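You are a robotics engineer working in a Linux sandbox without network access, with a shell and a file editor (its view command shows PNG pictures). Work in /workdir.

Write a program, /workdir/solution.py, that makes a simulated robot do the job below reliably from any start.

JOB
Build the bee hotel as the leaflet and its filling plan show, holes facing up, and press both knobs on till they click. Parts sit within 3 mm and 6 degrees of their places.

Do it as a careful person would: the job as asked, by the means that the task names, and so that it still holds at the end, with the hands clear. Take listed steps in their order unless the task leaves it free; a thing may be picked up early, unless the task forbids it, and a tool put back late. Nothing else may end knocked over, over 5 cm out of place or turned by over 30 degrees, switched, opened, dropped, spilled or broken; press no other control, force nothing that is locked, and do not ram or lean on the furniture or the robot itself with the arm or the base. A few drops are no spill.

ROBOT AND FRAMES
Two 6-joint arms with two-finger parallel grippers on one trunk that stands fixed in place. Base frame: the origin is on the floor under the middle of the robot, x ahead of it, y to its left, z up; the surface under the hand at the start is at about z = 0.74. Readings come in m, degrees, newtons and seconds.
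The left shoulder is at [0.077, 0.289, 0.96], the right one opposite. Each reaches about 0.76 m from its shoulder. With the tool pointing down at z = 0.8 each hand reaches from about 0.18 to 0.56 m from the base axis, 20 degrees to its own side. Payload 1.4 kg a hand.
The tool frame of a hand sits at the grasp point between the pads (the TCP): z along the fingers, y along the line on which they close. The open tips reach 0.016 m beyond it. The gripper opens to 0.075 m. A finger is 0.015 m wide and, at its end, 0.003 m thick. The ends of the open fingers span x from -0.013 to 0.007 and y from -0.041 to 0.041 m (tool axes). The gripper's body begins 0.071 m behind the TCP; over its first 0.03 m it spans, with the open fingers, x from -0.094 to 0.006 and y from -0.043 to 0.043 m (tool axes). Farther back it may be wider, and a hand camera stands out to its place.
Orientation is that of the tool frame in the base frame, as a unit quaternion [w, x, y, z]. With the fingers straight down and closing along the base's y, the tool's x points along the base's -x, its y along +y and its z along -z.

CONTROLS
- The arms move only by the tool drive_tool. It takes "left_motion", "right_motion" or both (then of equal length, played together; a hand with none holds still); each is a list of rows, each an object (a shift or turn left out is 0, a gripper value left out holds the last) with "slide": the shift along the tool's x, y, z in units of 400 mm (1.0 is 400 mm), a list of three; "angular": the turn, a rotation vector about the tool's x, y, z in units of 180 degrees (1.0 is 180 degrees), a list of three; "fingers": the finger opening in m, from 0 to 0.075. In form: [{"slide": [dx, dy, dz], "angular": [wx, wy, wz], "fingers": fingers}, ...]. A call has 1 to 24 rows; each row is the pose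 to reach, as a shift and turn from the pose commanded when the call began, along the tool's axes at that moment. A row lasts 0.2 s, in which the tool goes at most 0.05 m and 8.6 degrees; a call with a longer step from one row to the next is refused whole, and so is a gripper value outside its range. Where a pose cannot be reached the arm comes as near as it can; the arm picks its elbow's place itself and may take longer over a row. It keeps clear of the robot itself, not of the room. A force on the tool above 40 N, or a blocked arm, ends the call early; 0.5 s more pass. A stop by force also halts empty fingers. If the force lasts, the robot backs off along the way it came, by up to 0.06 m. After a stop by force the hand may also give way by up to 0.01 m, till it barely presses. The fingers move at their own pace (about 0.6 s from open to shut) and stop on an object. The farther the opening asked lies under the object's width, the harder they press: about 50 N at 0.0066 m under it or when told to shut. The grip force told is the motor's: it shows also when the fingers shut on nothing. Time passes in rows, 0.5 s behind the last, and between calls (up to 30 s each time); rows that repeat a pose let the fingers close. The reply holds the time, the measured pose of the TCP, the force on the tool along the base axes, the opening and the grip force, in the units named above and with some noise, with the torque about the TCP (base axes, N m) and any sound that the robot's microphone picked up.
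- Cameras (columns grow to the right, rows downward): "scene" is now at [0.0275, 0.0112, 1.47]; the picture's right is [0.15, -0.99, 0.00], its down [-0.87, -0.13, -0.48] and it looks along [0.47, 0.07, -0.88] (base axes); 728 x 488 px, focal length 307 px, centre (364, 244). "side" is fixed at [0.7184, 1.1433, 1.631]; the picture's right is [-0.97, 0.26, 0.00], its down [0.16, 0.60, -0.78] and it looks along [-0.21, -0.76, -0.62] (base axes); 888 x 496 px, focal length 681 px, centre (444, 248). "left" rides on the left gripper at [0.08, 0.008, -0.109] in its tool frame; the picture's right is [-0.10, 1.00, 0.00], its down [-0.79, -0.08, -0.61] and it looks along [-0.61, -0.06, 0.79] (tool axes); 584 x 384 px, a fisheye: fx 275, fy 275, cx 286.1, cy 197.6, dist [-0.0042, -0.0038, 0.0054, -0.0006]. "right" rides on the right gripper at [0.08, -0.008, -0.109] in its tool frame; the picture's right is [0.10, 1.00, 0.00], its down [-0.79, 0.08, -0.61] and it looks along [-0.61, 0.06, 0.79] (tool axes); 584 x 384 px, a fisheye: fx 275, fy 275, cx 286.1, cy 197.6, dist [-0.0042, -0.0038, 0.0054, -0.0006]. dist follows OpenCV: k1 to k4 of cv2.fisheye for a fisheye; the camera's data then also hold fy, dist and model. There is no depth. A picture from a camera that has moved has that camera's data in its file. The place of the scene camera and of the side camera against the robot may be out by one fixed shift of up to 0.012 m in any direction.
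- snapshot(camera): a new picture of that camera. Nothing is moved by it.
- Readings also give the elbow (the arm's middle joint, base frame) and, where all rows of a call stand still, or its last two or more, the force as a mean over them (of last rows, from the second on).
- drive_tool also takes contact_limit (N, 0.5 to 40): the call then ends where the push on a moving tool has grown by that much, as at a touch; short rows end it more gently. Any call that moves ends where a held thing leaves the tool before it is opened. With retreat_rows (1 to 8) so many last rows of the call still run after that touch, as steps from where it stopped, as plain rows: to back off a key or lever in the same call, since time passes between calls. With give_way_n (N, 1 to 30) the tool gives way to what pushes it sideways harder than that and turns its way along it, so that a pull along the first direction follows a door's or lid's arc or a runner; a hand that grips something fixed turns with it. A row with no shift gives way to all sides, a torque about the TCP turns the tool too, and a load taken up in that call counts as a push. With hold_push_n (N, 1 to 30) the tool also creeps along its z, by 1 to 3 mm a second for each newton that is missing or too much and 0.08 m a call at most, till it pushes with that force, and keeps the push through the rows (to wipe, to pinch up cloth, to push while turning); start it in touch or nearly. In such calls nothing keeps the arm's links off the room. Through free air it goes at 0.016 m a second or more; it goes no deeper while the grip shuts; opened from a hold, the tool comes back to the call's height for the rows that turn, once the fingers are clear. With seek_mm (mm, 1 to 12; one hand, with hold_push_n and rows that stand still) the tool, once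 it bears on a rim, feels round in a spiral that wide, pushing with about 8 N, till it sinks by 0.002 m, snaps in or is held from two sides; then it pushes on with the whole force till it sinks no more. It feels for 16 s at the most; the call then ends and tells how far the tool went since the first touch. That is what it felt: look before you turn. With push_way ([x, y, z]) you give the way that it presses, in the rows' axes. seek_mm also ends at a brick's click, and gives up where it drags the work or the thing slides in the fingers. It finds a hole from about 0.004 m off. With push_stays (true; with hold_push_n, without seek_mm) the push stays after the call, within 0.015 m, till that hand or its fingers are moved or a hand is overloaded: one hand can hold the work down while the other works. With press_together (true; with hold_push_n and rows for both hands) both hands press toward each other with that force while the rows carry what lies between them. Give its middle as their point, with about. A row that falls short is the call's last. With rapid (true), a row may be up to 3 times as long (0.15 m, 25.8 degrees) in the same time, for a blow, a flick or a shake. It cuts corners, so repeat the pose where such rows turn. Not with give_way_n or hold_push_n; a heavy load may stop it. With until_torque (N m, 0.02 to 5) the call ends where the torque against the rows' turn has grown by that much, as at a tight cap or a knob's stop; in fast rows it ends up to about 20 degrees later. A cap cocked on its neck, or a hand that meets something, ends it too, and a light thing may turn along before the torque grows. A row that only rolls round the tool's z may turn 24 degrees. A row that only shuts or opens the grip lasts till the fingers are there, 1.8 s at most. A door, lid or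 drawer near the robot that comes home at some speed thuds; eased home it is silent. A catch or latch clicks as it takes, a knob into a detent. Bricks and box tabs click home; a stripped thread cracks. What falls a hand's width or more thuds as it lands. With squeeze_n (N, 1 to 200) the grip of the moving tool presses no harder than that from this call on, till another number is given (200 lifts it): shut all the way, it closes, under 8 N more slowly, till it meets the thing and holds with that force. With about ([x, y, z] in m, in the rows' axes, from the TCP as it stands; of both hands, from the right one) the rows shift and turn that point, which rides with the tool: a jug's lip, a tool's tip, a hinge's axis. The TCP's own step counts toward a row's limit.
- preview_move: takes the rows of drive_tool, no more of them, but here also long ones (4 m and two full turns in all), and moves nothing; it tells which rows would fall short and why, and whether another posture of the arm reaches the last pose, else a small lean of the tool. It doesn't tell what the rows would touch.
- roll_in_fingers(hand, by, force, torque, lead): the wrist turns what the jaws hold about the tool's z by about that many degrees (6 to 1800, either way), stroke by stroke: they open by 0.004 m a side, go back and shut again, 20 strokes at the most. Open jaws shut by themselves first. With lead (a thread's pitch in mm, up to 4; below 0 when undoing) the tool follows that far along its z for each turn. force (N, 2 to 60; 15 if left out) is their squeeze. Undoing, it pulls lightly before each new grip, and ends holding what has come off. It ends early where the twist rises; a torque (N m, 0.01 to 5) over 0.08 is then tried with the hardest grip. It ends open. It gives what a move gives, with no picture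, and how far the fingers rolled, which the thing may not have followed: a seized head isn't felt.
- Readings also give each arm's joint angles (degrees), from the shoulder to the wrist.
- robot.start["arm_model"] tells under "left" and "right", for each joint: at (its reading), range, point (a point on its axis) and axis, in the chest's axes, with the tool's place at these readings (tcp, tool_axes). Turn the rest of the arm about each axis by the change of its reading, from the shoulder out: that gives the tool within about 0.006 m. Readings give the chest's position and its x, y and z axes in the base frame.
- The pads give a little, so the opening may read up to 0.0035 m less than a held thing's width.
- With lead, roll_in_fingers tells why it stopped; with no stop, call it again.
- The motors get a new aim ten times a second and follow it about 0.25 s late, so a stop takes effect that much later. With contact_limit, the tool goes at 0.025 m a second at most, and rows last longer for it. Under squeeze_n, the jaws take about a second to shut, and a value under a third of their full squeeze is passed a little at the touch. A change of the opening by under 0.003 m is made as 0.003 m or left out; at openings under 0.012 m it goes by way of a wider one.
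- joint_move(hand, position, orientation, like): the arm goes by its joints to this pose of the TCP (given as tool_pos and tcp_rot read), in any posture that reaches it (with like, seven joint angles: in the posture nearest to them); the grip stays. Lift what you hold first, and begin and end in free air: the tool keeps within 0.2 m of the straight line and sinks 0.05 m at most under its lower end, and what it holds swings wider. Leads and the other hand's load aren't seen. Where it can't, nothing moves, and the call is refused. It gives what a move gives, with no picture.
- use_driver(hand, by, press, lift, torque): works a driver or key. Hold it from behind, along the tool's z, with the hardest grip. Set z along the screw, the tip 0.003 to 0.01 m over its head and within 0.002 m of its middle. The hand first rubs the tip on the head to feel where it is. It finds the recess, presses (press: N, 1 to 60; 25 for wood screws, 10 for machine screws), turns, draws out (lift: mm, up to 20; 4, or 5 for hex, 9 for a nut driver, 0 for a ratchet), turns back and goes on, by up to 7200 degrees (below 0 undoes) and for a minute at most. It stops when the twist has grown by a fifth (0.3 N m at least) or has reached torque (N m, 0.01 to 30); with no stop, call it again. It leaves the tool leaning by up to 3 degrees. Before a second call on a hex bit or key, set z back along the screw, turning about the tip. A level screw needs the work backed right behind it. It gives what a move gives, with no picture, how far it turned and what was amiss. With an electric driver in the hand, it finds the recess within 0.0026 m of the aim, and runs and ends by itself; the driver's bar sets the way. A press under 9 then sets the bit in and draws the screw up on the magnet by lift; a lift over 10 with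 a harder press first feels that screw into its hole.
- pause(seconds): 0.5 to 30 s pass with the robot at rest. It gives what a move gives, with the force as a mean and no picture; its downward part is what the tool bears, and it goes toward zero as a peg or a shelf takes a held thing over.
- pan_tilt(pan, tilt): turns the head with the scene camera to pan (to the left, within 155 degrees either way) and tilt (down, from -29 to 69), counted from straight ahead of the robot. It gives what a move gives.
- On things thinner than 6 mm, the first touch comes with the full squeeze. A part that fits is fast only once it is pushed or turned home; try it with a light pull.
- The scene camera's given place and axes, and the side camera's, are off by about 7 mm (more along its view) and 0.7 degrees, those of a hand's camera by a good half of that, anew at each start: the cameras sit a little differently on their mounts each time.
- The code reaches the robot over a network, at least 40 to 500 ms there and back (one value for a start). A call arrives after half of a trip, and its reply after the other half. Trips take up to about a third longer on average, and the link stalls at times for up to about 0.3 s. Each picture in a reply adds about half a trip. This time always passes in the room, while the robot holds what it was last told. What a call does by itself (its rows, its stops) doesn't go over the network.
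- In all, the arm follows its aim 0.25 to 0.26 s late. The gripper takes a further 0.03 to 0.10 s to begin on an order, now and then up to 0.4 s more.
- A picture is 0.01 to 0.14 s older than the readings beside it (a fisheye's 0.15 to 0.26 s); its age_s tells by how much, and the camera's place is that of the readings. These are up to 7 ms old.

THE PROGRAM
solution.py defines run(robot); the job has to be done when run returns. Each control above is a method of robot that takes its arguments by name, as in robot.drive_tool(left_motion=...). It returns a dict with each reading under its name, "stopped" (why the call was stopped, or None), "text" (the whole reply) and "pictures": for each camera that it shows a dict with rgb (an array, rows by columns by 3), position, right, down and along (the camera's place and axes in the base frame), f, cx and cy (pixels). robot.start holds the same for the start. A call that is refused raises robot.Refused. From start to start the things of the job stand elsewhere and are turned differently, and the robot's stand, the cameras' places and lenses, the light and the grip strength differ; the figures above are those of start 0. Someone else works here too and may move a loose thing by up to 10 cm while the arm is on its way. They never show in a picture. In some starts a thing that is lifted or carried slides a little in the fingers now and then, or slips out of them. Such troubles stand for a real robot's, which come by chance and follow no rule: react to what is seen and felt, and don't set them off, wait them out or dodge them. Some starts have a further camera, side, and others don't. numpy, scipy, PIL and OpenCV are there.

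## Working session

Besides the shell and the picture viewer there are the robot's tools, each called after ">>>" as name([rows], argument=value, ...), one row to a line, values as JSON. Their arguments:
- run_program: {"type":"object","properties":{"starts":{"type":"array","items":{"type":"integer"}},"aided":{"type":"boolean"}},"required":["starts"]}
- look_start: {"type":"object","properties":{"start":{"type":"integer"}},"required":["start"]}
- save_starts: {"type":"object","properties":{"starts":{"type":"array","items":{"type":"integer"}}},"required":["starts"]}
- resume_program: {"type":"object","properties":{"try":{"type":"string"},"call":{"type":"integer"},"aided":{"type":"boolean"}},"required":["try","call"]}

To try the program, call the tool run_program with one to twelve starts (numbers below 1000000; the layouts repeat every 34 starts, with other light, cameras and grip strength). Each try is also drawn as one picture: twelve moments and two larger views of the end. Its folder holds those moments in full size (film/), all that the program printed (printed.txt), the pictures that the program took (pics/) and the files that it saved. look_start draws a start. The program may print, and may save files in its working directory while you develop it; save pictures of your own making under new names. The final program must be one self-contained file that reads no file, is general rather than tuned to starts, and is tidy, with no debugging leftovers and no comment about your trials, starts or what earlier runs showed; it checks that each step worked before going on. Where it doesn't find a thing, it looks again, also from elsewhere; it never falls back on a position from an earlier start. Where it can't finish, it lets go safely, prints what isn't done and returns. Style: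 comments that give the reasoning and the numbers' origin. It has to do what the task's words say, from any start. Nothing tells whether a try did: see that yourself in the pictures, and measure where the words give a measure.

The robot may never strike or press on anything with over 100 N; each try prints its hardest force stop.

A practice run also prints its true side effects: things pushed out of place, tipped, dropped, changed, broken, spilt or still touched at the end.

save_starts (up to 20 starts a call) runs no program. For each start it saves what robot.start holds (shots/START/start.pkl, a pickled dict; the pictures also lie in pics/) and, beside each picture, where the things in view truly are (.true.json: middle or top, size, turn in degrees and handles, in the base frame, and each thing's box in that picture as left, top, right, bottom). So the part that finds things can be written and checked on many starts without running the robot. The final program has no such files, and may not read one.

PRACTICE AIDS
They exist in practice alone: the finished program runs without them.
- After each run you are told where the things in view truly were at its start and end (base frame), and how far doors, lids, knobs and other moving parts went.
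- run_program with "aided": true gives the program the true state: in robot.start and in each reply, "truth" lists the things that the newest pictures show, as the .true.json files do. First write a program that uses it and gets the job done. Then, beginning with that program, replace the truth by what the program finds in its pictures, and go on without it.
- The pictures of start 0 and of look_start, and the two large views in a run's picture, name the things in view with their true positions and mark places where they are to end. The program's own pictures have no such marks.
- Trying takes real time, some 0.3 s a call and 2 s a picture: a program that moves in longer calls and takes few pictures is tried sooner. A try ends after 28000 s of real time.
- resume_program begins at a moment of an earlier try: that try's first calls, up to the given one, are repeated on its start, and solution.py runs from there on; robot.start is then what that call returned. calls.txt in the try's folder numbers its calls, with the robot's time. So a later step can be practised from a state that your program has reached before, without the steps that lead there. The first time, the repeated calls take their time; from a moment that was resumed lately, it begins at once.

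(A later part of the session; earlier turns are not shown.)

```bash
cd /workdir && cat src/65_eyes.py src/70_arm.py
```

```text
# ---------------------------------------------------------------------------------------------
# Looking: keeps the map true to what the cameras show.
# ---------------------------------------------------------------------------------------------

# Large things come first, since they hide the small ones and share their colours.
KIT = ["leaflet", "plan", "house", "rack", *RACK_SLOTS, "guard", "clay", "reeds 1", "reeds 2", "reeds 3",
       "log 1", "log 2", "block 1", "block 2", "block 3", "knob 1", "knob 2"]
SYMMETRY = {"long": 2, "short": 2, "guard": 2, "block": 4, "clay": 4, "log": 24, "reeds": 24, "knob": 24}
# Which end has holes and within what radius; the most texture that a plain end shows there, and the
# least that a drilled one does (the spread of the brightness's logarithm at the scale of the holes).
DRILLED = {"knob": (-1, 7 * MM, 0.08, 0.1), **dict.fromkeys(("block", "clay", "log"), (1, 15 * MM, 0.024, 0.032))}
GOOD_MATCH = 0.55                               # true fits reach 0.7 to 0.95, false ones about 0.3
SLOT_PLAY = spread((3, 0.8, 0.3), (1.5, 0.2, 0.5))          # of a board in the rack


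def is_small(name):
    return SYMMETRY.get(kind_of(name), 1) > 2


def is_upright(T):
    return T[2, 2] > np.cos(8 * DEG)


def on_table(name, shift, yaw, T=np.eye(4)):
    """The doubt, in millimetres and degrees, of a thing at T that can only slide on a level top."""
    back = adjoint(pose(R=T[:3, :3].T))
    spins_unseen = SYMMETRY.get(kind_of(name)) == 24 and abs(T[2, 2]) > 0.9
    return back @ spread((shift, shift, 0.4), (0.2, 0.2, 0.2 if spins_unseen else yaw)) @ back.T


def best_fit(view, shape, expected, doubt, screens):
    """A square seen askew fits badly in many ways, so a doubtful yaw is tried in three steps."""
    if doubt[5, 5] < (15 * DEG) ** 2:
        return Fit(view, shape, expected, doubt, screens)
    narrower = np.diag([1, 1, 1, 1, 1, 10 * DEG / np.sqrt(doubt[5, 5])])
    return max((Fit(view, shape, expected @ pose(R=turn(2, yaw * DEG)), narrower @ doubt @ narrower, screens)
                for yaw in (0, 30, -30)), key=lambda fit: fit.match)


class Eyes:
    def __init__(self, robot, world):
        self.robot, self.world, self.arms = robot, world, {}
        self.known, self.seen_close, self.once_lost = ["robot"], set(), set()
        self.before = None                      # the scene camera's first view since a part was set down
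        self.random = np.random.default_rng(0)
        world.add("robot", None, np.eye(4), spread(0, 0))
        for hand in SIDE:                       # the mounts' errors are twice as large along the view
            world.add(hand + " camera", hand, MOUNT[hand], spread((4, 4, 8), 0.45))

    def picture(self, camera):
        picture = self.robot.snapshot(camera=camera)["pictures"][camera]
        view = View(picture, camera + " camera")
        if view.camera not in self.world.slot:
            self.world.add(view.camera, None, camera_pose(picture), spread((10, 10, 15), 0.9))
        note_state(self)  #dbg
        return view

    def forget(self, name):
        if name in self.known:
            self.known.remove(name)
            self.once_lost.add(name)
            self.world.hang(name, None)

    def held_by(self, holder):
        return tuple(name for name in self.known if self.world.parent[name] == holder)

    def shape(self, name):
        parts = IN_RACK if name == "rack" and name not in self.known else {
            part: self.world.local[part] for part in self.held_by(name)}
        own = SHAPES[kind_of(name)]
        return Group([(own, np.eye(4))] + [(SHAPES[kind_of(part)], T) for part, T in parts.items()]) if parts else own

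    def bodies(self, without=()):
        return [(SHAPES[kind_of(name)], self.world.pose(name)) for name in self.known if name not in without]

    def screens(self, view, without):
        back = inv(self.world.pose(view.camera))
        grippers = [(gripper_shape(round(arm.width, 3))[0], arm.tool) for arm in self.arms.values()]
        return [(shape, back @ T, 1.5 * MM) for shape, T in self.bodies(without) + grippers]

    def take_in(self, view, name, fit):
        """No shape is modelled perfectly: a fit is held no truer than 0.6 % of its distance."""
        ray = np.r_[inv(fit.pose)[:3, 3], 0, 0, 0]
        blur = spread(0.15, 0.2) + 0.006 ** 2 * np.outer(ray, ray)
        soften = np.linalg.inv(np.eye(6) + fit.weight @ blur)
        self.world.learn(view.camera, name, fit.pose, soften @ fit.weight, soften @ fit.pull)

    def fit(self, view, name, leeway):
        expected, doubt = self.world.expect(view.camera, name)
        return best_fit(view, self.shape(name), expected, 2 * doubt + leeway + spread(0.7, 0.4),
                        self.screens(view, (name, *self.held_by(name))))

    def measure(self, view, name, *leeways, least=GOOD_MATCH):
        """Looks for a thing where it is expected, and allowing for each of the leeways in which it
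        may have shifted.  A shift is believed only if it fits clearly better."""
        best, best_leeway = self.fit(view, name, 0), 0
        for leeway in leeways:
            if best.match < 0.85:
                fit = self.fit(view, name, leeway)
                if fit.match > best.match + 0.06:
                    best, best_leeway = fit, leeway
        note_fit(self, view, name, best, best_leeway)  #dbg
        if best.match < least:
            return False
        self.world.loosen(name, best_leeway)
        self.take_in(view, name, best)
        self.seen_close.add(name)
        return True

    def in_sight(self, view, name):
        T, shape = self.world.between(view.camera, name)[0], SHAPES[kind_of(name)]
        shows = view.shows(T, shape.outline(inv(T)[:3, 3])[0], self.screens(view, (name,)))
        return shows.sum() > max(0.35 * len(shows), 2 * FEWEST_SAMPLES)

    def measure_fingers(self, view, hand):
        """The fingers' outlines tell how the camera truly sits on its mount."""
        expected, doubt = self.world.expect(view.camera, hand)
        fit = Fit(view, gripper_shape(round(self.arms[hand].width, 4))[1], expected, doubt + spread(0.5, 0.3))
        note_fit(self, view, hand, fit, 0)  #dbg
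        if fit.match >= GOOD_MATCH:
            self.take_in(view, hand, fit)

    def measure_around(self, view):
        """Refines the things near a hand that only the scene camera has seen so far."""
        places = {name: self.world.between(view.camera, name)[0] for name in self.known[1:]}
        for name in sorted(places, key=lambda name: np.linalg.norm(places[name][:3, 3])):
            T = places[name]
            in_view = view.usable[view.index(view.project(T[:3, 3]))] and np.linalg.norm(T[:3, 3]) < 0.42
            if in_view and name not in (*self.seen_close, "leaflet", "plan") and not self.world.parent[name]:
                self.measure(view, name)

    def pattern(self, name):
        if name == "rack":
            return rack_pattern(self.held_by(name) if name in self.known else RACK_SLOTS)
        return PATTERNS[kind_of(name)]

    def still_there(self, view, colours, name):
        T = self.world.pose(name)
        if is_upright(T):
            T = facing_away(T[:3, 3], colours.camera[:3, 3]) if is_small(name) else T
            if colours.scores(self.pattern(name), pose(patch([-5, 0, 5], [-5, 0, 5], [0])) @ T).max() < 0.4:
                return False
        return self.fit(view, name, spread(2, 1)).match > 0.5

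    def find(self, view, colours, name, doubtful):
        """Searches the whole table for a thing: by colour first, then by the edges of the best few."""
        if is_small(name):
            poses = facing_away(table_points(5), colours.camera[:3, 3])
        else:
            poses = pose(table_points(12)[:, None], turn(2, np.arange(0, 360, 10) * DEG)).reshape(-1, 4, 4)
        poses, scores = colours.best(self.pattern(name), poses)
        without = {*doubtful, *(part for holder in doubtful for part in self.held_by(holder))}
        middles = poses[:, None, :3, 3] + 16 * MM * UP
        free = (clearance(self.bodies(without), middles) > (6 if kind_of(name) == "knob" else 14) * MM) & (scores > 0.25)
        shape = self.shape(name)
        doubt = on_table(name, 6, 25 if is_small(name) else 4)
        least = 0.88 if name in self.once_lost else GOOD_MATCH     # a fallen knob matches 0.8 of an upright one
        best, best_merit = None, 0
        while free.any() and scores[free][0] + 0.6 > best_merit + 0.1:
            T, score = poses[free][0], scores[free][0]
            expected, camera_doubt = self.world.expect_at(view.camera, T)
            fit = best_fit(view, shape, expected, doubt + np.diag(np.diag(camera_doubt) * [0, 0, 1, 1, 1, 0]),
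                           self.screens(view, without))
            if fit.match > least and score + 0.6 * fit.match > best_merit:
                best, best_merit = (T, fit), score + 0.6 * fit.match
            free &= np.linalg.norm(poses[:, :3, 3] - T[:3, 3], axis=1) > 25 * MM
        if best is None:
            return False
        T, fit = best
        seen = self.world.pose(view.camera) @ fit.pose
        self.world.add(name, None, pose(T[:3, 3], turn(2, yaw_of(seen))), on_table(name, 100, 30))
        self.take_in(view, name, fit)
        self.seen_close.discard(name)
        note_fit(self, view, name, fit, best_merit)  #dbg
        if name == "rack" and name not in self.known:
            for divider, T in IN_RACK.items():
                self.world.add(divider, name, T, SLOT_PLAY)
                self.known.append(divider)
        if name not in self.known:
            self.known.append(name)
        return True

    def find_in_rack(self, view, name):
        """A board that slips from the fingers may fall back into a slot."""
        if name not in RACK_SLOTS or "rack" not in self.known:
            return False
        taken = [self.world.local[board][1, 3] for board in self.held_by("rack")]
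        for T in sorted(IN_RACK.values(), key=lambda T: abs(T - IN_RACK[name]).max()):
            self.world.add(name, "rack", T, 4 * SLOT_PLAY)
            if all(abs(T[1, 3] - y) > 20 * MM for y in taken) and self.fit(view, name, 0).match > 0.7:
                self.known.append(name)
                return True
        return False

    def clues(self, name, colours):
        return Clues(colours, name, self.screens(colours.view, ()))

    def find_fallen(self, name, clues, last):
        """Takes the scene camera's clues and then a hand's, the newest last.  Enters the pose that
        they bear out best, and tells how well the hand's views do so: up to 1, wrong poses about 0.3."""
        shape, newest, found = SHAPES[kind_of(name)], clues[-1], []
        for flat in (True, False):
            for T, score in zip(*fallen_poses(name, clues, self.bodies(), last, flat, self.random)):
                doubt = on_table(name, 4, 6, T) if flat else spread(4, 5)
                expected, camera_doubt = self.world.expect_at(newest.view.camera, T)
                fit = Fit(newest.view, shape, expected, doubt + camera_doubt, newest.screens)
                seen = inv(newest.back) @ fit.pose if fit.match > GOOD_MATCH else T
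                far, *near = [clue.support(Fit(clue.view, shape, clue.back @ seen, spread(2.5, 2), clue.screens))
                              for clue in clues[:-1]] + [newest.support(fit)]
                # Six freedoms fit better than three, and most things come to lie flat.
                support = np.mean(near) * (1 + nearness(T[:3, 3], last)) / 2
                found.append((0.4 * score + support + 0.3 * far + 0.2 * flat, support, T, doubt, fit))
        merit, support, T, doubt, fit = max(found, key=lambda entry: entry[0])
        self.world.add(name, None, T, doubt)
        if fit.match > GOOD_MATCH:
            self.take_in(newest.view, name, fit)
        note_fit(self, newest.view, name, fit, 0); note("fallen", part=name, merit=support * 100, flat=doubt[2, 2] != 16e-6, at=put(self.world.pose(name), middle_of(name)) / MM, z=self.world.pose(name)[:3, 2])  #dbg
        return support

    def check_ends(self, view, name):
        """The outline of a filling or a knob is much the same either way up, but only one end has
        holes.  False if the map had the ends mixed up, which is then put right."""
        if kind_of(name) not in DRILLED:
            return True
        drilled_end, radius, plain, drilled = DRILLED[kind_of(name)]
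        T, middle, across = self.world.between(view.camera, name)[0], middle_of(name), np.linspace(-24, 24, 72)
        facing = unit(inv(T)[:3, 3] - middle)[2]
        end = patch(across, across, [0]) + 2 * middle * (facing > 0)
        inner = np.hypot(end[:, 0], end[:, 1]) < radius
        if abs(facing) < 0.4 or not view.shows(T, 1.2 * (end[inner] - middle) + middle, self.screens(view, (name,))).all():
            return True
        pixels = view.project(put(T, end)).reshape(72, 72, 2).astype(np.float32)
        light = np.log(cv2.remap(view.image, pixels, None, cv2.INTER_LINEAR).sum(2) + 18)
        texture = (cv2.GaussianBlur(light, (0, 0), 1.5) - cv2.GaussianBlur(light, (0, 0), 4)).ravel()[inner].std()
        note("ends", part=name, facing=facing * 100, ratio=texture * 1000)  #dbg
        if texture > plain if facing * drilled_end > 0 else texture < drilled:
            return True
        T = self.world.pose(name) @ upside_down(name)
        self.world.add(name, None, T, on_table(name, 2, 2, T) + spread(1, 1))
        return False

    def survey(self, camera):
        """Looks for all that is not on the map.  The scene camera, which has the whole table in
        view while the arms are parked, also checks that the rest is still where it was."""
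        view = self.picture(camera)
        colours = Colours(view, self.world.pose(view.camera), self.before if camera == "scene" else None)
        if camera == "scene":
            self.before = self.before or view
        else:
            colours.claim(gripper_shape(0.075)[0], self.world.pose(camera))
        doubtful = [name for name in KIT if name not in self.known or (
            camera == "scene" and not self.world.parent[name] and not self.still_there(view, colours, name))]
        for name in KIT:
            if name not in doubtful and self.world.parent[name] not in doubtful:
                colours.claim(SHAPES[kind_of(name)], self.world.pose(name))
        for name in list(doubtful):
            if camera == "scene" and name in self.once_lost and name not in self.known:
                continue                        # from so far off, a fallen part can pass for an upright one
            if (name in self.held_by("rack") or name not in self.known and self.find_in_rack(view, name)
                    or self.find(view, colours, name, doubtful)):
                doubtful.remove(name)
                colours.camera = self.world.pose(view.camera)
                for part in (name, *self.held_by(name)):
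                    colours.claim(SHAPES[kind_of(part)], self.world.pose(part))
        for name in doubtful:                   # neither there nor standing elsewhere: hidden, or else knocked over
            if name in self.known and is_small(name) and (self.in_sight(view, name) or clearance(
                    self.bodies([name]), put(self.world.pose(name), middle_of(name)[None])) < 0):
                self.forget(name)
        if doubtful: note("missing", text=str(doubtful))  #dbg
        return colours


# ---------------------------------------------------------------------------------------------
# Driving an arm.  Its joints are springs with friction, so each is told to go as much farther as
# friction and load will hold it back.  Moves are planned in the joints and end slowly, since a
# joint that arrives fast coasts on by a few millimetres.
# ---------------------------------------------------------------------------------------------

STIFFNESS = np.array([80, 80, 80, 10, 10, 10])              # N m per radian, from pressing on the table
# From the lag of the readings behind the commands.  The second and third rows are for each metre
# of lever that the hand has on the joint.
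FRICTION = np.array([0.25, 0.05, 0.38, 0.46, 0.42, 0.32]) * DEG
LOADED_FRICTION = np.array([0, 1.94, 0, 1.02, 0, 0]) * DEG
SAG = np.array([0, 0.52, 0, 0.88, 0, 0]) * DEG
BACKLASH = np.array([0.14, 0, 0, 0, 0, 0]) * DEG            # gravity keeps the other gears seated
ROW_SHIFT, ROW_TURN = 0.036, 6 * DEG                        # short of a row's limits, to leave room for the lead
FAST, STEADY, SLOW, CREEP = 1.0, 0.45, 0.1, 0.05            # top speeds, in such rows


class Setback(Exception):
    """A step did not work out; the robot gets clear, looks afresh and goes on from what it sees."""


def strides(hand, way):
    """The length of each step of a way in the joints, in full rows."""
    tools = forward(hand, way)
    turns = Rotation.from_matrix(tools[1:, :3, :3] @ np.swapaxes(tools[:-1, :3, :3], 1, 2)).magnitude()
    turns = np.maximum(turns, abs(np.diff(way, axis=0)).max(1))
    shifts = np.linalg.norm(np.diff(tools[:, :3, 3], axis=0), axis=1)
    return np.maximum(shifts / ROW_SHIFT, turns / ROW_TURN) + 1e-6


def paced(length, top):
    """Fractions of a way (its length in full rows) after each row: gentle off, gentler in."""
    count = 2
    while True:
        k = np.minimum(np.arange(count), 20)
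        steps = np.minimum(top, np.minimum(0.08 * 1.8 ** k, 0.02 * 1.55 ** k[::-1]))
        if steps.sum() >= length:
            return np.cumsum(steps) / steps.sum()
        count += 1


class Arm:
    def __init__(self, robot, hand, world):
        self.robot, self.hand, self.world = robot, hand, world
        self.motors, self.seat, self.sounds = None, np.zeros(6), ""
        self.read(robot.start)
        self.aim, self.goal = self.motors, self.angles      # what the robot was told; where that should lead
        self.lean = np.zeros(6)                             # the way each joint last slid, from -1 to 1
        self.trim = np.zeros(6)                             # what the lead proved to lack in this posture
        self.weight, self.push = 0.0, 0.0                   # newtons borne, and pressed down with
        self.opening = min(self.width, 0.075)

    def read(self, reply):
        w, x, y, z = reply[self.hand + "_tcp_rot"]
        motors = inverse(self.hand, pose(reply[self.hand + "_tool_pos"], Rotation.from_quat([x, y, z, w]).as_matrix()))
        if self.motors is not None:
            self.seat = np.clip(self.seat + motors - self.motors, -BACKLASH, BACKLASH)
        self.motors, self.angles, self.reply = motors, motors - self.seat, reply
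        self.width = reply[self.hand + "_width"]
        self.sounds += str(reply.get("heard") or "")
        self.world.arm_moved(self.hand, self.angles)

    @property
    def tool(self):
        return self.world.pose(self.hand)

    def angles_for(self, T):
        """The readings at which the tool truly is at T, or as near as the joints' ranges allow."""
        return np.clip(inverse(self.hand, T, 19 * DEG) - self.world.zero[self.hand], Q_LOW - DEG, Q_HIGH + DEG)

    def lead(self, q, push):
        """How far ahead the joints are aimed: against friction, and to bear the load or to press."""
        lever = levers(self.hand, q, forward(self.hand, q)[:3, 3])[2]
        friction = FRICTION + BACKLASH + LOADED_FRICTION * abs(lever)
        return friction * self.lean + (SAG + (self.weight - push) / STIFFNESS) * lever + self.trim

    def follow(self, way, top=FAST, opening=None, touching=False):
        """Goes through the angles in way: from the reading, or, when touching, from the last goal."""
        if not touching:
            self.trim = np.zeros(6)
        way = np.vstack([self.goal if touching else self.angles, way])
        lengths = np.r_[0, np.cumsum(strides(self.hand, way))]
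        marks = paced(lengths[-1], top) * lengths[-1]
        aims, self.goal = [self.aim], way[0]
        for q in np.transpose([np.interp(marks, lengths, joint) for joint in way.T]):
            self.lean = np.clip(self.lean + (q - self.goal) / (0.05 * DEG), -1, 1)
            aim, self.goal = q + self.lead(q, self.push), q
            # Where a joint turns back its lead changes sides, and the row may grow too long.
            rows = 1 + int(strides(self.hand, np.array([aims[-1], aim]))[0] / 1.3)
            aims.extend(np.linspace(aims[-1], aim, rows + 1)[1:])
        self.send(aims[1:], opening)

    def press(self, push):
        """Changes the downward push by two newtons a row, and holds it for a moment."""
        pushes = np.linspace(self.push, push, 2 + int(abs(push - self.push) / 2))[1:]
        self.push = push
        self.send([self.goal + self.lead(self.goal, push) for push in (*pushes, push, push)])

    def send(self, aims, opening=None):
        self.opening = self.opening if opening is None else opening
        for first in range(0, len(aims), 24):
            some = aims[first:first + 24]
            steps = [motion_of(T) for T in inv(forward(self.hand, self.aim)) @ forward(self.hand, np.array(some))]
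            rows = [{"slide": (step[:3] / 0.4).tolist(), "angular": (step[3:] / np.pi).tolist(),
                     "fingers": float(self.opening)} for step in steps]
            try:
                self.read(self.robot.drive_tool(**{self.hand + "_motion": rows}))
                trouble = self.reply["stopped"] or ("out of reach" if "out of reach" in self.reply["text"] else "")
            except self.robot.Refused as refusal:
                trouble = str(refusal)
            self.aim = some[-1]
            if trouble:
                note("SHORT", text=trouble[:90] + str(self.reply.get(self.hand + " hand fell short", "")), _text=self.reply["text"])  #dbg
                self.aim, self.goal, self.lean, self.push = self.motors, self.angles, np.zeros(6), 0.0
                if not self.reply["stopped"]:               # a stop makes the reading the command by itself
                    self.get_free()
                raise Setback(f"the {self.hand} arm's move was cut short ({trouble.split(';')[0]})")

    def grip(self, opening):
        self.send([self.aim] * 3, opening)

    def synchronise(self):
        """Rows count from the last command, which only a move by the joints sets outright."""
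        T = forward(self.hand, self.aim)
        x, y, z, w = Rotation.from_matrix(T[:3, :3]).as_quat().tolist()
        try:
            self.read(self.robot.joint_move(hand=self.hand, position=T[:3, 3].tolist(), orientation=[w, x, y, z],
                                            like=self.reply[self.hand + "_joint angles"]))
        except self.robot.Refused:                          # the aim is then off by the lead, till next time
            return False
        return True

    def get_free(self):
        """Too near the robot's body, an arm may only move away: back along its fingers, or ahead."""
        ahead = self.tool[0, :3]
        for way in (-UP, ahead - UP, ahead):
            if self.synchronise():
                return
            self.read(self.robot.drive_tool(**{self.hand + "_motion": [{"slide": (unit(way) * 0.02 / 0.4).tolist()}]}))
            self.aim, self.goal = self.motors, self.angles
```

```bash
cd /workdir && cat src/80_plan.py src/82_hand.py
```

```text
# ---------------------------------------------------------------------------------------------
# Planning grips.  A grip is the tool's pose in the part's frame.  Its pitch and hand must serve
# both where the part is taken and where it goes; its yaw may differ by the part's symmetry.
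# ---------------------------------------------------------------------------------------------

SAFE_HEIGHT = TABLE + 150 * MM                  # clears the knobs on their pegs by a centimetre
PITCHES = np.array([-15, -5, 5, 15, 24, 32, 40, 48, 57]) * DEG
TURNING_PITCHES = np.array([-48, -40, -32, -22, 0, 22, 32, 40, 48]) * DEG      # over a part that lies on its side
PAD = np.array([-1, 0, 7]) * MM                 # the middle of the pads' ends
TIPS = np.array([[-3, 0, 16], [7, 0, 16]]) * MM

# For each kind: its width, the fingertips' height on it, and its weight in newtons.  The heights
# keep the tips 3 to 5 mm over what lies below them: the house's rim, the guard's bar, the table.
GRIPPING = {"long": (12 * MM, 38 * MM, 0.7), "short": (12 * MM, 38 * MM, 0.7), "guard": (14.2 * MM, 16 * MM, 0.7),
            "block": (44 * MM, 65 * MM, 1.0), "clay": (44 * MM, 65 * MM, 2.0), "log": (44 * MM, 65 * MM, 0.8),
            "reeds": (43 * MM, 65 * MM, 0.4), "knob": (24 * MM, 3 * MM, 0.1)}
# For turning a part over: how far up it the pads go when they come from its top or from its bottom.
# A board that lies flat is taken by the tab between its notches.
TURNING = {"long": (47, 47), "short": (13, 13), "knob": (15, 8), **dict.fromkeys(("block", "clay", "log", "reeds"), (67, 18))}
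TAB, TAB_GAP = 43.6 * MM, 5.5 * MM               # the gap puts the fingers in the middle of the notches
# Between a pad and the part: as the fingers come down on it (less where room is short), and leave it.
WIDE_GAP, NARROW_GAP, LEAVE_GAP = 9 * MM, 4.5 * MM, 2.5 * MM


def symmetries(name):
    count = SYMMETRY[kind_of(name)]
    return pose(R=turn(2, np.arange(count) * 2 * np.pi / count))


class Grips:
    """The tool's poses in a part's frame, by pitch and by yaw, and how well each pitch suits.  Where
    the fingers come down askew, at the aims, the pads square the part up as they shut."""

    def __init__(self, kind, tools, width, liking, gaps=(WIDE_GAP, NARROW_GAP), aims=None):
        self.poses = symmetries(kind) @ tools[:, None]
        self.aims = self.poses if aims is None else symmetries(kind) @ aims[:, None]
        self.width, self.liking, self.gaps = width, liking, gaps


def tips_at(height, R):
    """Tool poses with the pads over the origin and the lower edge of the tips at this height."""
    return pose(np.c_[-(R @ PAD)[:, :2], height - (R @ TIPS.T)[:, 2].min(-1)], R)


@functools.lru_cache(None)
def upright_grips(kind):
    width, height, _ = GRIPPING[kind]
    return Grips(kind, tips_at(height, tool_turned(0, PITCHES)), width, -0.03 * abs(PITCHES / DEG - 15))


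@functools.lru_cache(None)
def turning_grips(kind):
    """The fingers come down aslant on a lying part, so that they are as much aslant once it stands."""
    lie, pitches = lies_of(kind)[1], np.tile(TURNING_PITCHES, 2)
    R = tool_turned(np.repeat([90, -90], len(TURNING_PITCHES)) * DEG, pitches)
    from_top = np.round(-R[:, :, 2] @ lie[:3, 2], 3)
    pads = put(lie, np.interp(np.sign(from_top), (-1, 1), TURNING[kind][::-1])[:, None] * MM * UP)
    tools = inv(lie) @ pose(pads * [1, 1, 0]) @ tips_at(max(pads[0, 2] - 11 * MM, 3 * MM), R)
    width, gap = (TAB, TAB_GAP) if SYMMETRY[kind] == 2 else (GRIPPING[kind][0], WIDE_GAP)
    return Grips(kind, tools, width, -0.05 * abs(abs(pitches) / DEG - 40), (gap, NARROW_GAP))


@functools.lru_cache(None)
def rescue_grips(kind):
    """All the grips for a fallen part.  The last kind serves where room or reach is short."""
    if kind == "guard":
        return [upright_grips(kind)]
    upright, turning = upright_grips(kind), turning_grips(kind)
    if SYMMETRY[kind] == 2:                     # on the rack's teeth a board stands only 17 mm over its neighbour
        return [upright, turning, Grips(kind, shifted(upright.poses[:, 0], 10 * MM * UP), upright.width, upright.liking - 1)]
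    # Leaning by 25 degrees about a filling's axis, or across a knob's, gives 0.1 m more reach.
    askew = pose(middle_of(kind), turn(1 if kind == "knob" else 2, np.array([-25, 25]) * DEG)) @ pose(-middle_of(kind))
    tools = backed_off(turning.poses[:, 0], 0 if kind == "knob" else 5 * MM)
    return [upright, turning, Grips(kind, np.tile(tools, (2, 1, 1)), turning.width, np.tile(turning.liking, 2) - 2, [15 * MM],
                                    (askew[:, None] @ tools).reshape(-1, 4, 4))]


def hand_balls(opening):
    """The hand as balls in the tool's frame: the camera, the wrist, the body and the fingers' edges."""
    balls = [(80, 0, -110, 27), (52, 0, -125, 20), (22, 0, -135, 22), (-44, 0, -160, 36)]
    balls += [(x, y, z, 18) for x in (-78, -45, -12) for y in (-27, 0, 27) for z in (-89, -125)]
    balls += [(-94, y, -56, 0) for y in np.linspace(-48, 48, 5)]        # its tail, which touches first when it leans back
    for z, back, out in ((3, -14, 4.6), (-5, -21, 6), (-14, -29, 7.6), (-30, -44, 14), (-46, -58, 21), (-62, -72, 28)):
        balls += [(x, s * (opening / 2 / MM + out), z, 0) for x in np.linspace(back, 7, 3) for s in (1, -1)]
    balls = np.array(balls) * MM
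    return balls[:, :3], balls[:, 3]


def fingertips(opening):
    """The ends of the fingers, which are meant to come within 3 mm of things."""
    return np.array([(x, s * (opening / 2 / MM + out), z) for s in (1, -1)
                     for x, out, z in ((-3, 2.3, 16), (7, 2.3, 16), (-14, 4.6, 3), (7, 4.6, 3), (-21, 6, -5))]) * MM


@functools.lru_cache(None)
def part_points(kind):
    """Points round the underside and the top of a part: what may strike as it is carried."""
    corners = SHAPES[kind].corners
    rim = corners[ConvexHull(corners[:, :2]).vertices] * [1, 1, 0]
    rim = np.vstack([np.linspace(a, b, 1 + int(np.linalg.norm(b - a) / (35 * MM)), endpoint=False)
                     for a, b in zip(rim, np.roll(rim, 1, 0))])
    return np.vstack([rim, rim + 2 * middle_of(kind)])


def hand_clearance(bodies, tools, opening):
    points, radii = hand_balls(opening)
    return clearance(bodies, put(tools, points), radii)


def backed_off(tools, distance):
    return pose(-tools[..., :3, 2] * np.asarray(distance)[..., None]) @ tools


def way_out(tools, count=10):
    """Back along the fingers, in even steps, till their tips are at the safe height."""
    distance = np.maximum(SAFE_HEIGHT + 17 * MM - tools[..., 2, 3], 0.04) / -tools[..., 2, 2]
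    return backed_off(tools[..., None, :, :], distance[..., None] * np.linspace(0, 1, count))


def way_up(tools, bottom, count=10):
    """Straight up, till the underside of the held part is at the safe height."""
    return pose(np.linspace(0, SAFE_HEIGHT - bottom, count)[:, None] * UP) @ tools[..., None, :, :]


def joint_merit(takes, leaves):
    """A grip is as good as its worse end; the better end settles ties."""
    return np.minimum(takes, leaves) + 0.1 * (takes + leaves)


def route(hand, start, end, bodies, load):
    """A way in the joints between two high poses that does not sag, drawn in if it must be."""
    best, best_room = None, -np.inf
    for drawn in (0, 0.08, 0.16):
        way = np.linspace(start, end, 30)
        tools = forward(hand, way)
        arc = np.sin(np.linspace(0, np.pi, 30))
        tools[:, 2, 3] = np.maximum(tools[:, 2, 3], np.linspace(*tools[[0, -1], 2, 3], 30)) + arc * drawn / 4
        tools[:, :2, 3] -= (arc * drawn)[:, None] * unit(tools[:, :2, 3] - arm_base(hand)[:2])
        way[1:-1] = nearest_angles(hand, tools[1:-1])
        tools = forward(hand, way[3:-3])
        room = min(hand_clearance(bodies, tools, 0.06).min(), clearance(bodies, put(tools, load)).min())
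        if room > best_room:
            best, best_room = way, room
        if room > 7 * MM:
            break
    return best


# ---------------------------------------------------------------------------------------------
# A hand: an arm with its camera and the map.  Only one hand is over the table at a time.
# ---------------------------------------------------------------------------------------------

LEAST_MARGIN = -1.5                                         # the soft arm and the pads give that much
PARK = np.array([100, -10, 5, -10, 0, 0]) * DEG             # swung out to the side, off the table


def sliding(grip, drop, swivel):
    """The doubt of a held part, which its weight may draw down between the pads, or swivel there.
    The camera sees the pads edge on, and could not tell a shift along them from these two."""
    level = unit(np.cross(grip[:3, 1], UP))
    pads = adjoint(pose(put(grip, PAD), np.c_[level, np.cross(UP, level), UP]))
    return pads @ spread((0.6, 0.6, drop), (0.4, swivel, 0.4)) @ pads.T


class Hand(Arm):
    def __init__(self, robot, hand, eyes):
        super().__init__(robot, hand, eyes.world)
        self.eyes, eyes.arms[hand] = eyes, self
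        self.gripped, self.gripped_width = None, 0.0        # the held part's pose and width when the fingers shut

    @property
    def part(self):
        return next(iter(self.eyes.held_by(self.hand)), None)

    # -- Moves in free air

    def travel(self, angles, opening=None):
        load = put(self.world.local[self.part], part_points(kind_of(self.part))) if self.part else TIPS
        zero = self.world.zero[self.hand]
        way = route(self.hand, self.angles + zero, angles + zero, self.eyes.bodies([self.part]), load)
        self.follow(way[1:] - zero, opening=opening)

    def glide(self, tool, top=FAST):
        """Straight to a tool pose nearby."""
        self.follow(self.angles_for(np.array([blend(self.tool, tool, t) for t in np.linspace(0, 1, 9)[1:]])), top)

    def bottom(self):
        return lowest(self.part, self.world.pose(self.part)) if self.part else put(self.tool, TIPS)[:, 2].min()

    def rise(self):
        self.follow(self.angles_for((way_up(self.tool, self.bottom()) if self.part else way_out(self.tool))[1:]), STEADY)

    def park(self):
        parked = PARK * [SIDE[self.hand], 1, 1, 1, 1, 1]
        if abs(self.angles - parked).max() > 5 * DEG:
            self.travel(parked)

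    def face(self, point, swing=0.0):
        """Holds the camera high, toward a point on the table, and swung round that point."""
        way = (point - arm_base(self.hand)) * [1, 1, 0]
        at = arm_base(self.hand) + unit(way) * np.clip(np.linalg.norm(way) - 0.08, 0.23, 0.45)
        pitch = np.interp(np.linalg.norm(way), (0.2, 0.36, 0.54, 0.7), (-8, 20, 20, 40)) * DEG
        tool = pose(at, tool_turned(np.arctan2(way[1], way[0]), pitch))
        self.travel(self.angles_for(pose(point, turn(2, swing)) @ pose(-point) @ tool), 0.075)

    def calibrate(self):
        """One look at its own fingers and at the house takes out most of an arm's errors."""
        self.face(self.world.pose("house")[:3, 3])
        view = self.eyes.picture(self.hand)
        self.eyes.measure_fingers(view, self.hand)
        if not self.eyes.measure(view, "house"):
            raise Setback(f"the {self.hand} hand does not see the house")
        self.eyes.measure_around(view)

    # -- Rating grips

    def joint_room(self, tools):
        return slack(inverse(self.hand, tools) - self.world.zero[self.hand]) / DEG

    def free_room(self, tools, opening, bodies):
        """In millimetres.  The robot keeps clear of itself by its readings, errors and all."""
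        as_read = forward(self.hand, self.angles_for(tools))
        return np.minimum(hand_clearance(bodies, tools, opening),
                          hand_clearance([(KEPT_CLEAR, np.eye(4))], as_read, opening)) / MM

    def rate(self, name, place, grips, width, gap, straight):
        """The worst margin, in millimetres of room or degrees of joint range, that each grip has at a
        place: on the empty hand's way, and on the loaded one's, which must begin with a straight rise."""
        tools, bodies, kind = place @ grips, self.eyes.bodies([name]), kind_of(name)
        margins = self.joint_room(np.array([tools, shifted(tools, UP * straight), backed_off(tools, 25 * MM)])).min(0)
        tips = clearance([*bodies, (SHAPES[kind], place)], put(tools, fingertips(width + 2 * gap)))
        margins = np.minimum(margins, 5 * tips / MM)
        some = margins > LEAST_MARGIN
        if some.any():
            empty = forward(self.hand, nearest_angles(self.hand, way_out(tools[some])))
            loaded = forward(self.hand, nearest_angles(self.hand, way_up(tools[some], lowest(name, place))))
            room = np.minimum(self.free_room(empty, width + 2 * gap, bodies), self.free_room(loaded, width, bodies))
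            parts = loaded @ inv(grips[some])[:, None]
            risen = parts[..., 2, 3] > place[2, 3] + straight + 10 * MM
            room = np.where(risen, np.minimum(room, clearance(bodies, put(parts, part_points(kind))) / MM + 4), room)
            margins[some] = np.minimum(margins[some], room.min(-1))
        return np.where(margins > LEAST_MARGIN, margins, margins - 20)

    def taking(self, name, place, aims, grips):
        """Margins with the usual gap and, if need be, with the narrow one, which is then a margin itself."""
        margins = [self.rate(name, place, aims, grips.width, grips.gaps[0], 25 * MM)]
        for gap in grips.gaps[1:]:
            if margins[0].max() < gap / MM:
                margins.append(np.minimum(self.rate(name, place, aims, grips.width, gap, 25 * MM), gap / MM))
        return np.array(margins)

    # -- Taking and letting go

    def sight(self, part):
        """A part that has fallen may also be tilted, or the other way up, and must match more closely."""
        view, fell = self.eyes.picture(self.hand), part in self.eyes.once_lost
        if not self.eyes.in_sight(view, part):
            return
        if self.world.parent[part] == "rack":
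            self.eyes.measure(view, "rack", on_table("rack", 8, 4))
        leeways = [on_table(part, 10, 20 if is_small(part) else 5, self.world.pose(part))] + [spread(4, 6)] * fell
        if not self.eyes.measure(view, part, *leeways, least=GOOD_MATCH + 0.12 * fell):
            self.eyes.forget(part)
            raise Setback(f"{part} is not where it was")
        if fell and not self.eyes.check_ends(view, part):
            raise Setback(f"{part} has its holes at the other end")
        self.eyes.measure_around(view)

    def grasp(self, part, grips, pitch):
        margins = self.taking(part, self.world.pose(part), grips.aims[pitch], grips)
        if margins.max() < LEAST_MARGIN:
            raise Setback(f"there is no room to take {part}")
        narrow, yaw = np.unravel_index(margins.argmax(), margins.shape)
        gap, aim, width = grips.gaps[narrow], grips.aims[pitch, yaw], grips.width
        if narrow: note("approach", n=narrow, margin=margins.max())  #dbg

        def target():
            return self.world.pose(part) @ aim

        self.travel(self.angles_for(way_out(target())[-1]), width + 2 * gap)
        self.sight(part)
        self.glide(backed_off(target(), 36 * MM))
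        self.sight(part)
        self.glide(target(), SLOW)
        if np.linalg.norm(self.tool[:3, 3] - target()[:3, 3]) > 8 * MM:        # thrice the usual miss
            self.eyes.forget(part)
            raise Setback(f"something keeps the hand from {part}")
        self.grip(0)
        note("grip", part=part, width=self.width / MM, off=off(inv(target()) @ self.tool))  #dbg
        if abs(self.width - width) > 5 * MM:
            self.eyes.forget(part)
            self.grip(min(max(self.width, width) + 2 * gap, 0.075))
            raise Setback(f"the fingers missed {part}")
        # The pads have centred the part and squared it up; along them it stays as it was met.
        missed = motion_of(self.world.between(self.hand, part)[0] @ aim) * [1, 0, 1, 0, 1, 0]
        self.gripped = motion(missed) @ inv(grips.poses[pitch, yaw])
        self.gripped_width, self.weight = width, GRIPPING[kind_of(part)][2]
        self.world.add(part, self.hand, self.gripped, spread(1, 1))

    def measure_held(self, view):
        """Starts from the pose at the grip each time: like pictures have like errors, which would add up."""
        mount = self.world.local[view.camera]
        screens = [(gripper_shape(round(self.width, 3))[0], inv(mount), 0.0)]
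        fit, loose = (Fit(view, SHAPES[kind_of(self.part)], inv(mount) @ self.gripped,
                          sliding(inv(self.gripped), *doubt), screens) for doubt in ((4, 1), (9, 7)))
        if loose.match > fit.match + 0.08:
            fit = loose
        note_fit(self.eyes, view, self.part, fit, 0); note("held", part=self.part, loose=fit is loose, off=off(inv(self.gripped) @ mount @ fit.pose))  #dbg
        if fit.match > GOOD_MATCH:
            self.world.add(self.part, self.hand, mount @ fit.pose, spread(1, 1))

    def has_slid(self):
        """Whether the part hangs by under half of its grip, and would swivel at a touch."""
        return (inv(self.gripped) @ self.world.local[self.part])[2, 3] < -11 * MM

    def check_grip(self):
        """Strikes a part from the map if the fingers have shut where it was."""
        if self.part and self.width < self.gripped_width - 5 * MM:
            self.eyes.forget(self.part)
            self.weight = 0.0
        return self.part is not None

    def let_go(self, holder, T, doubt):
        self.world.add(self.part, holder, T, doubt)
        self.weight = 0.0
        self.grip(self.width + 2 * LEAVE_GAP + 1.5 * MM)    # the pads spring back by that much
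        self.rise()
```

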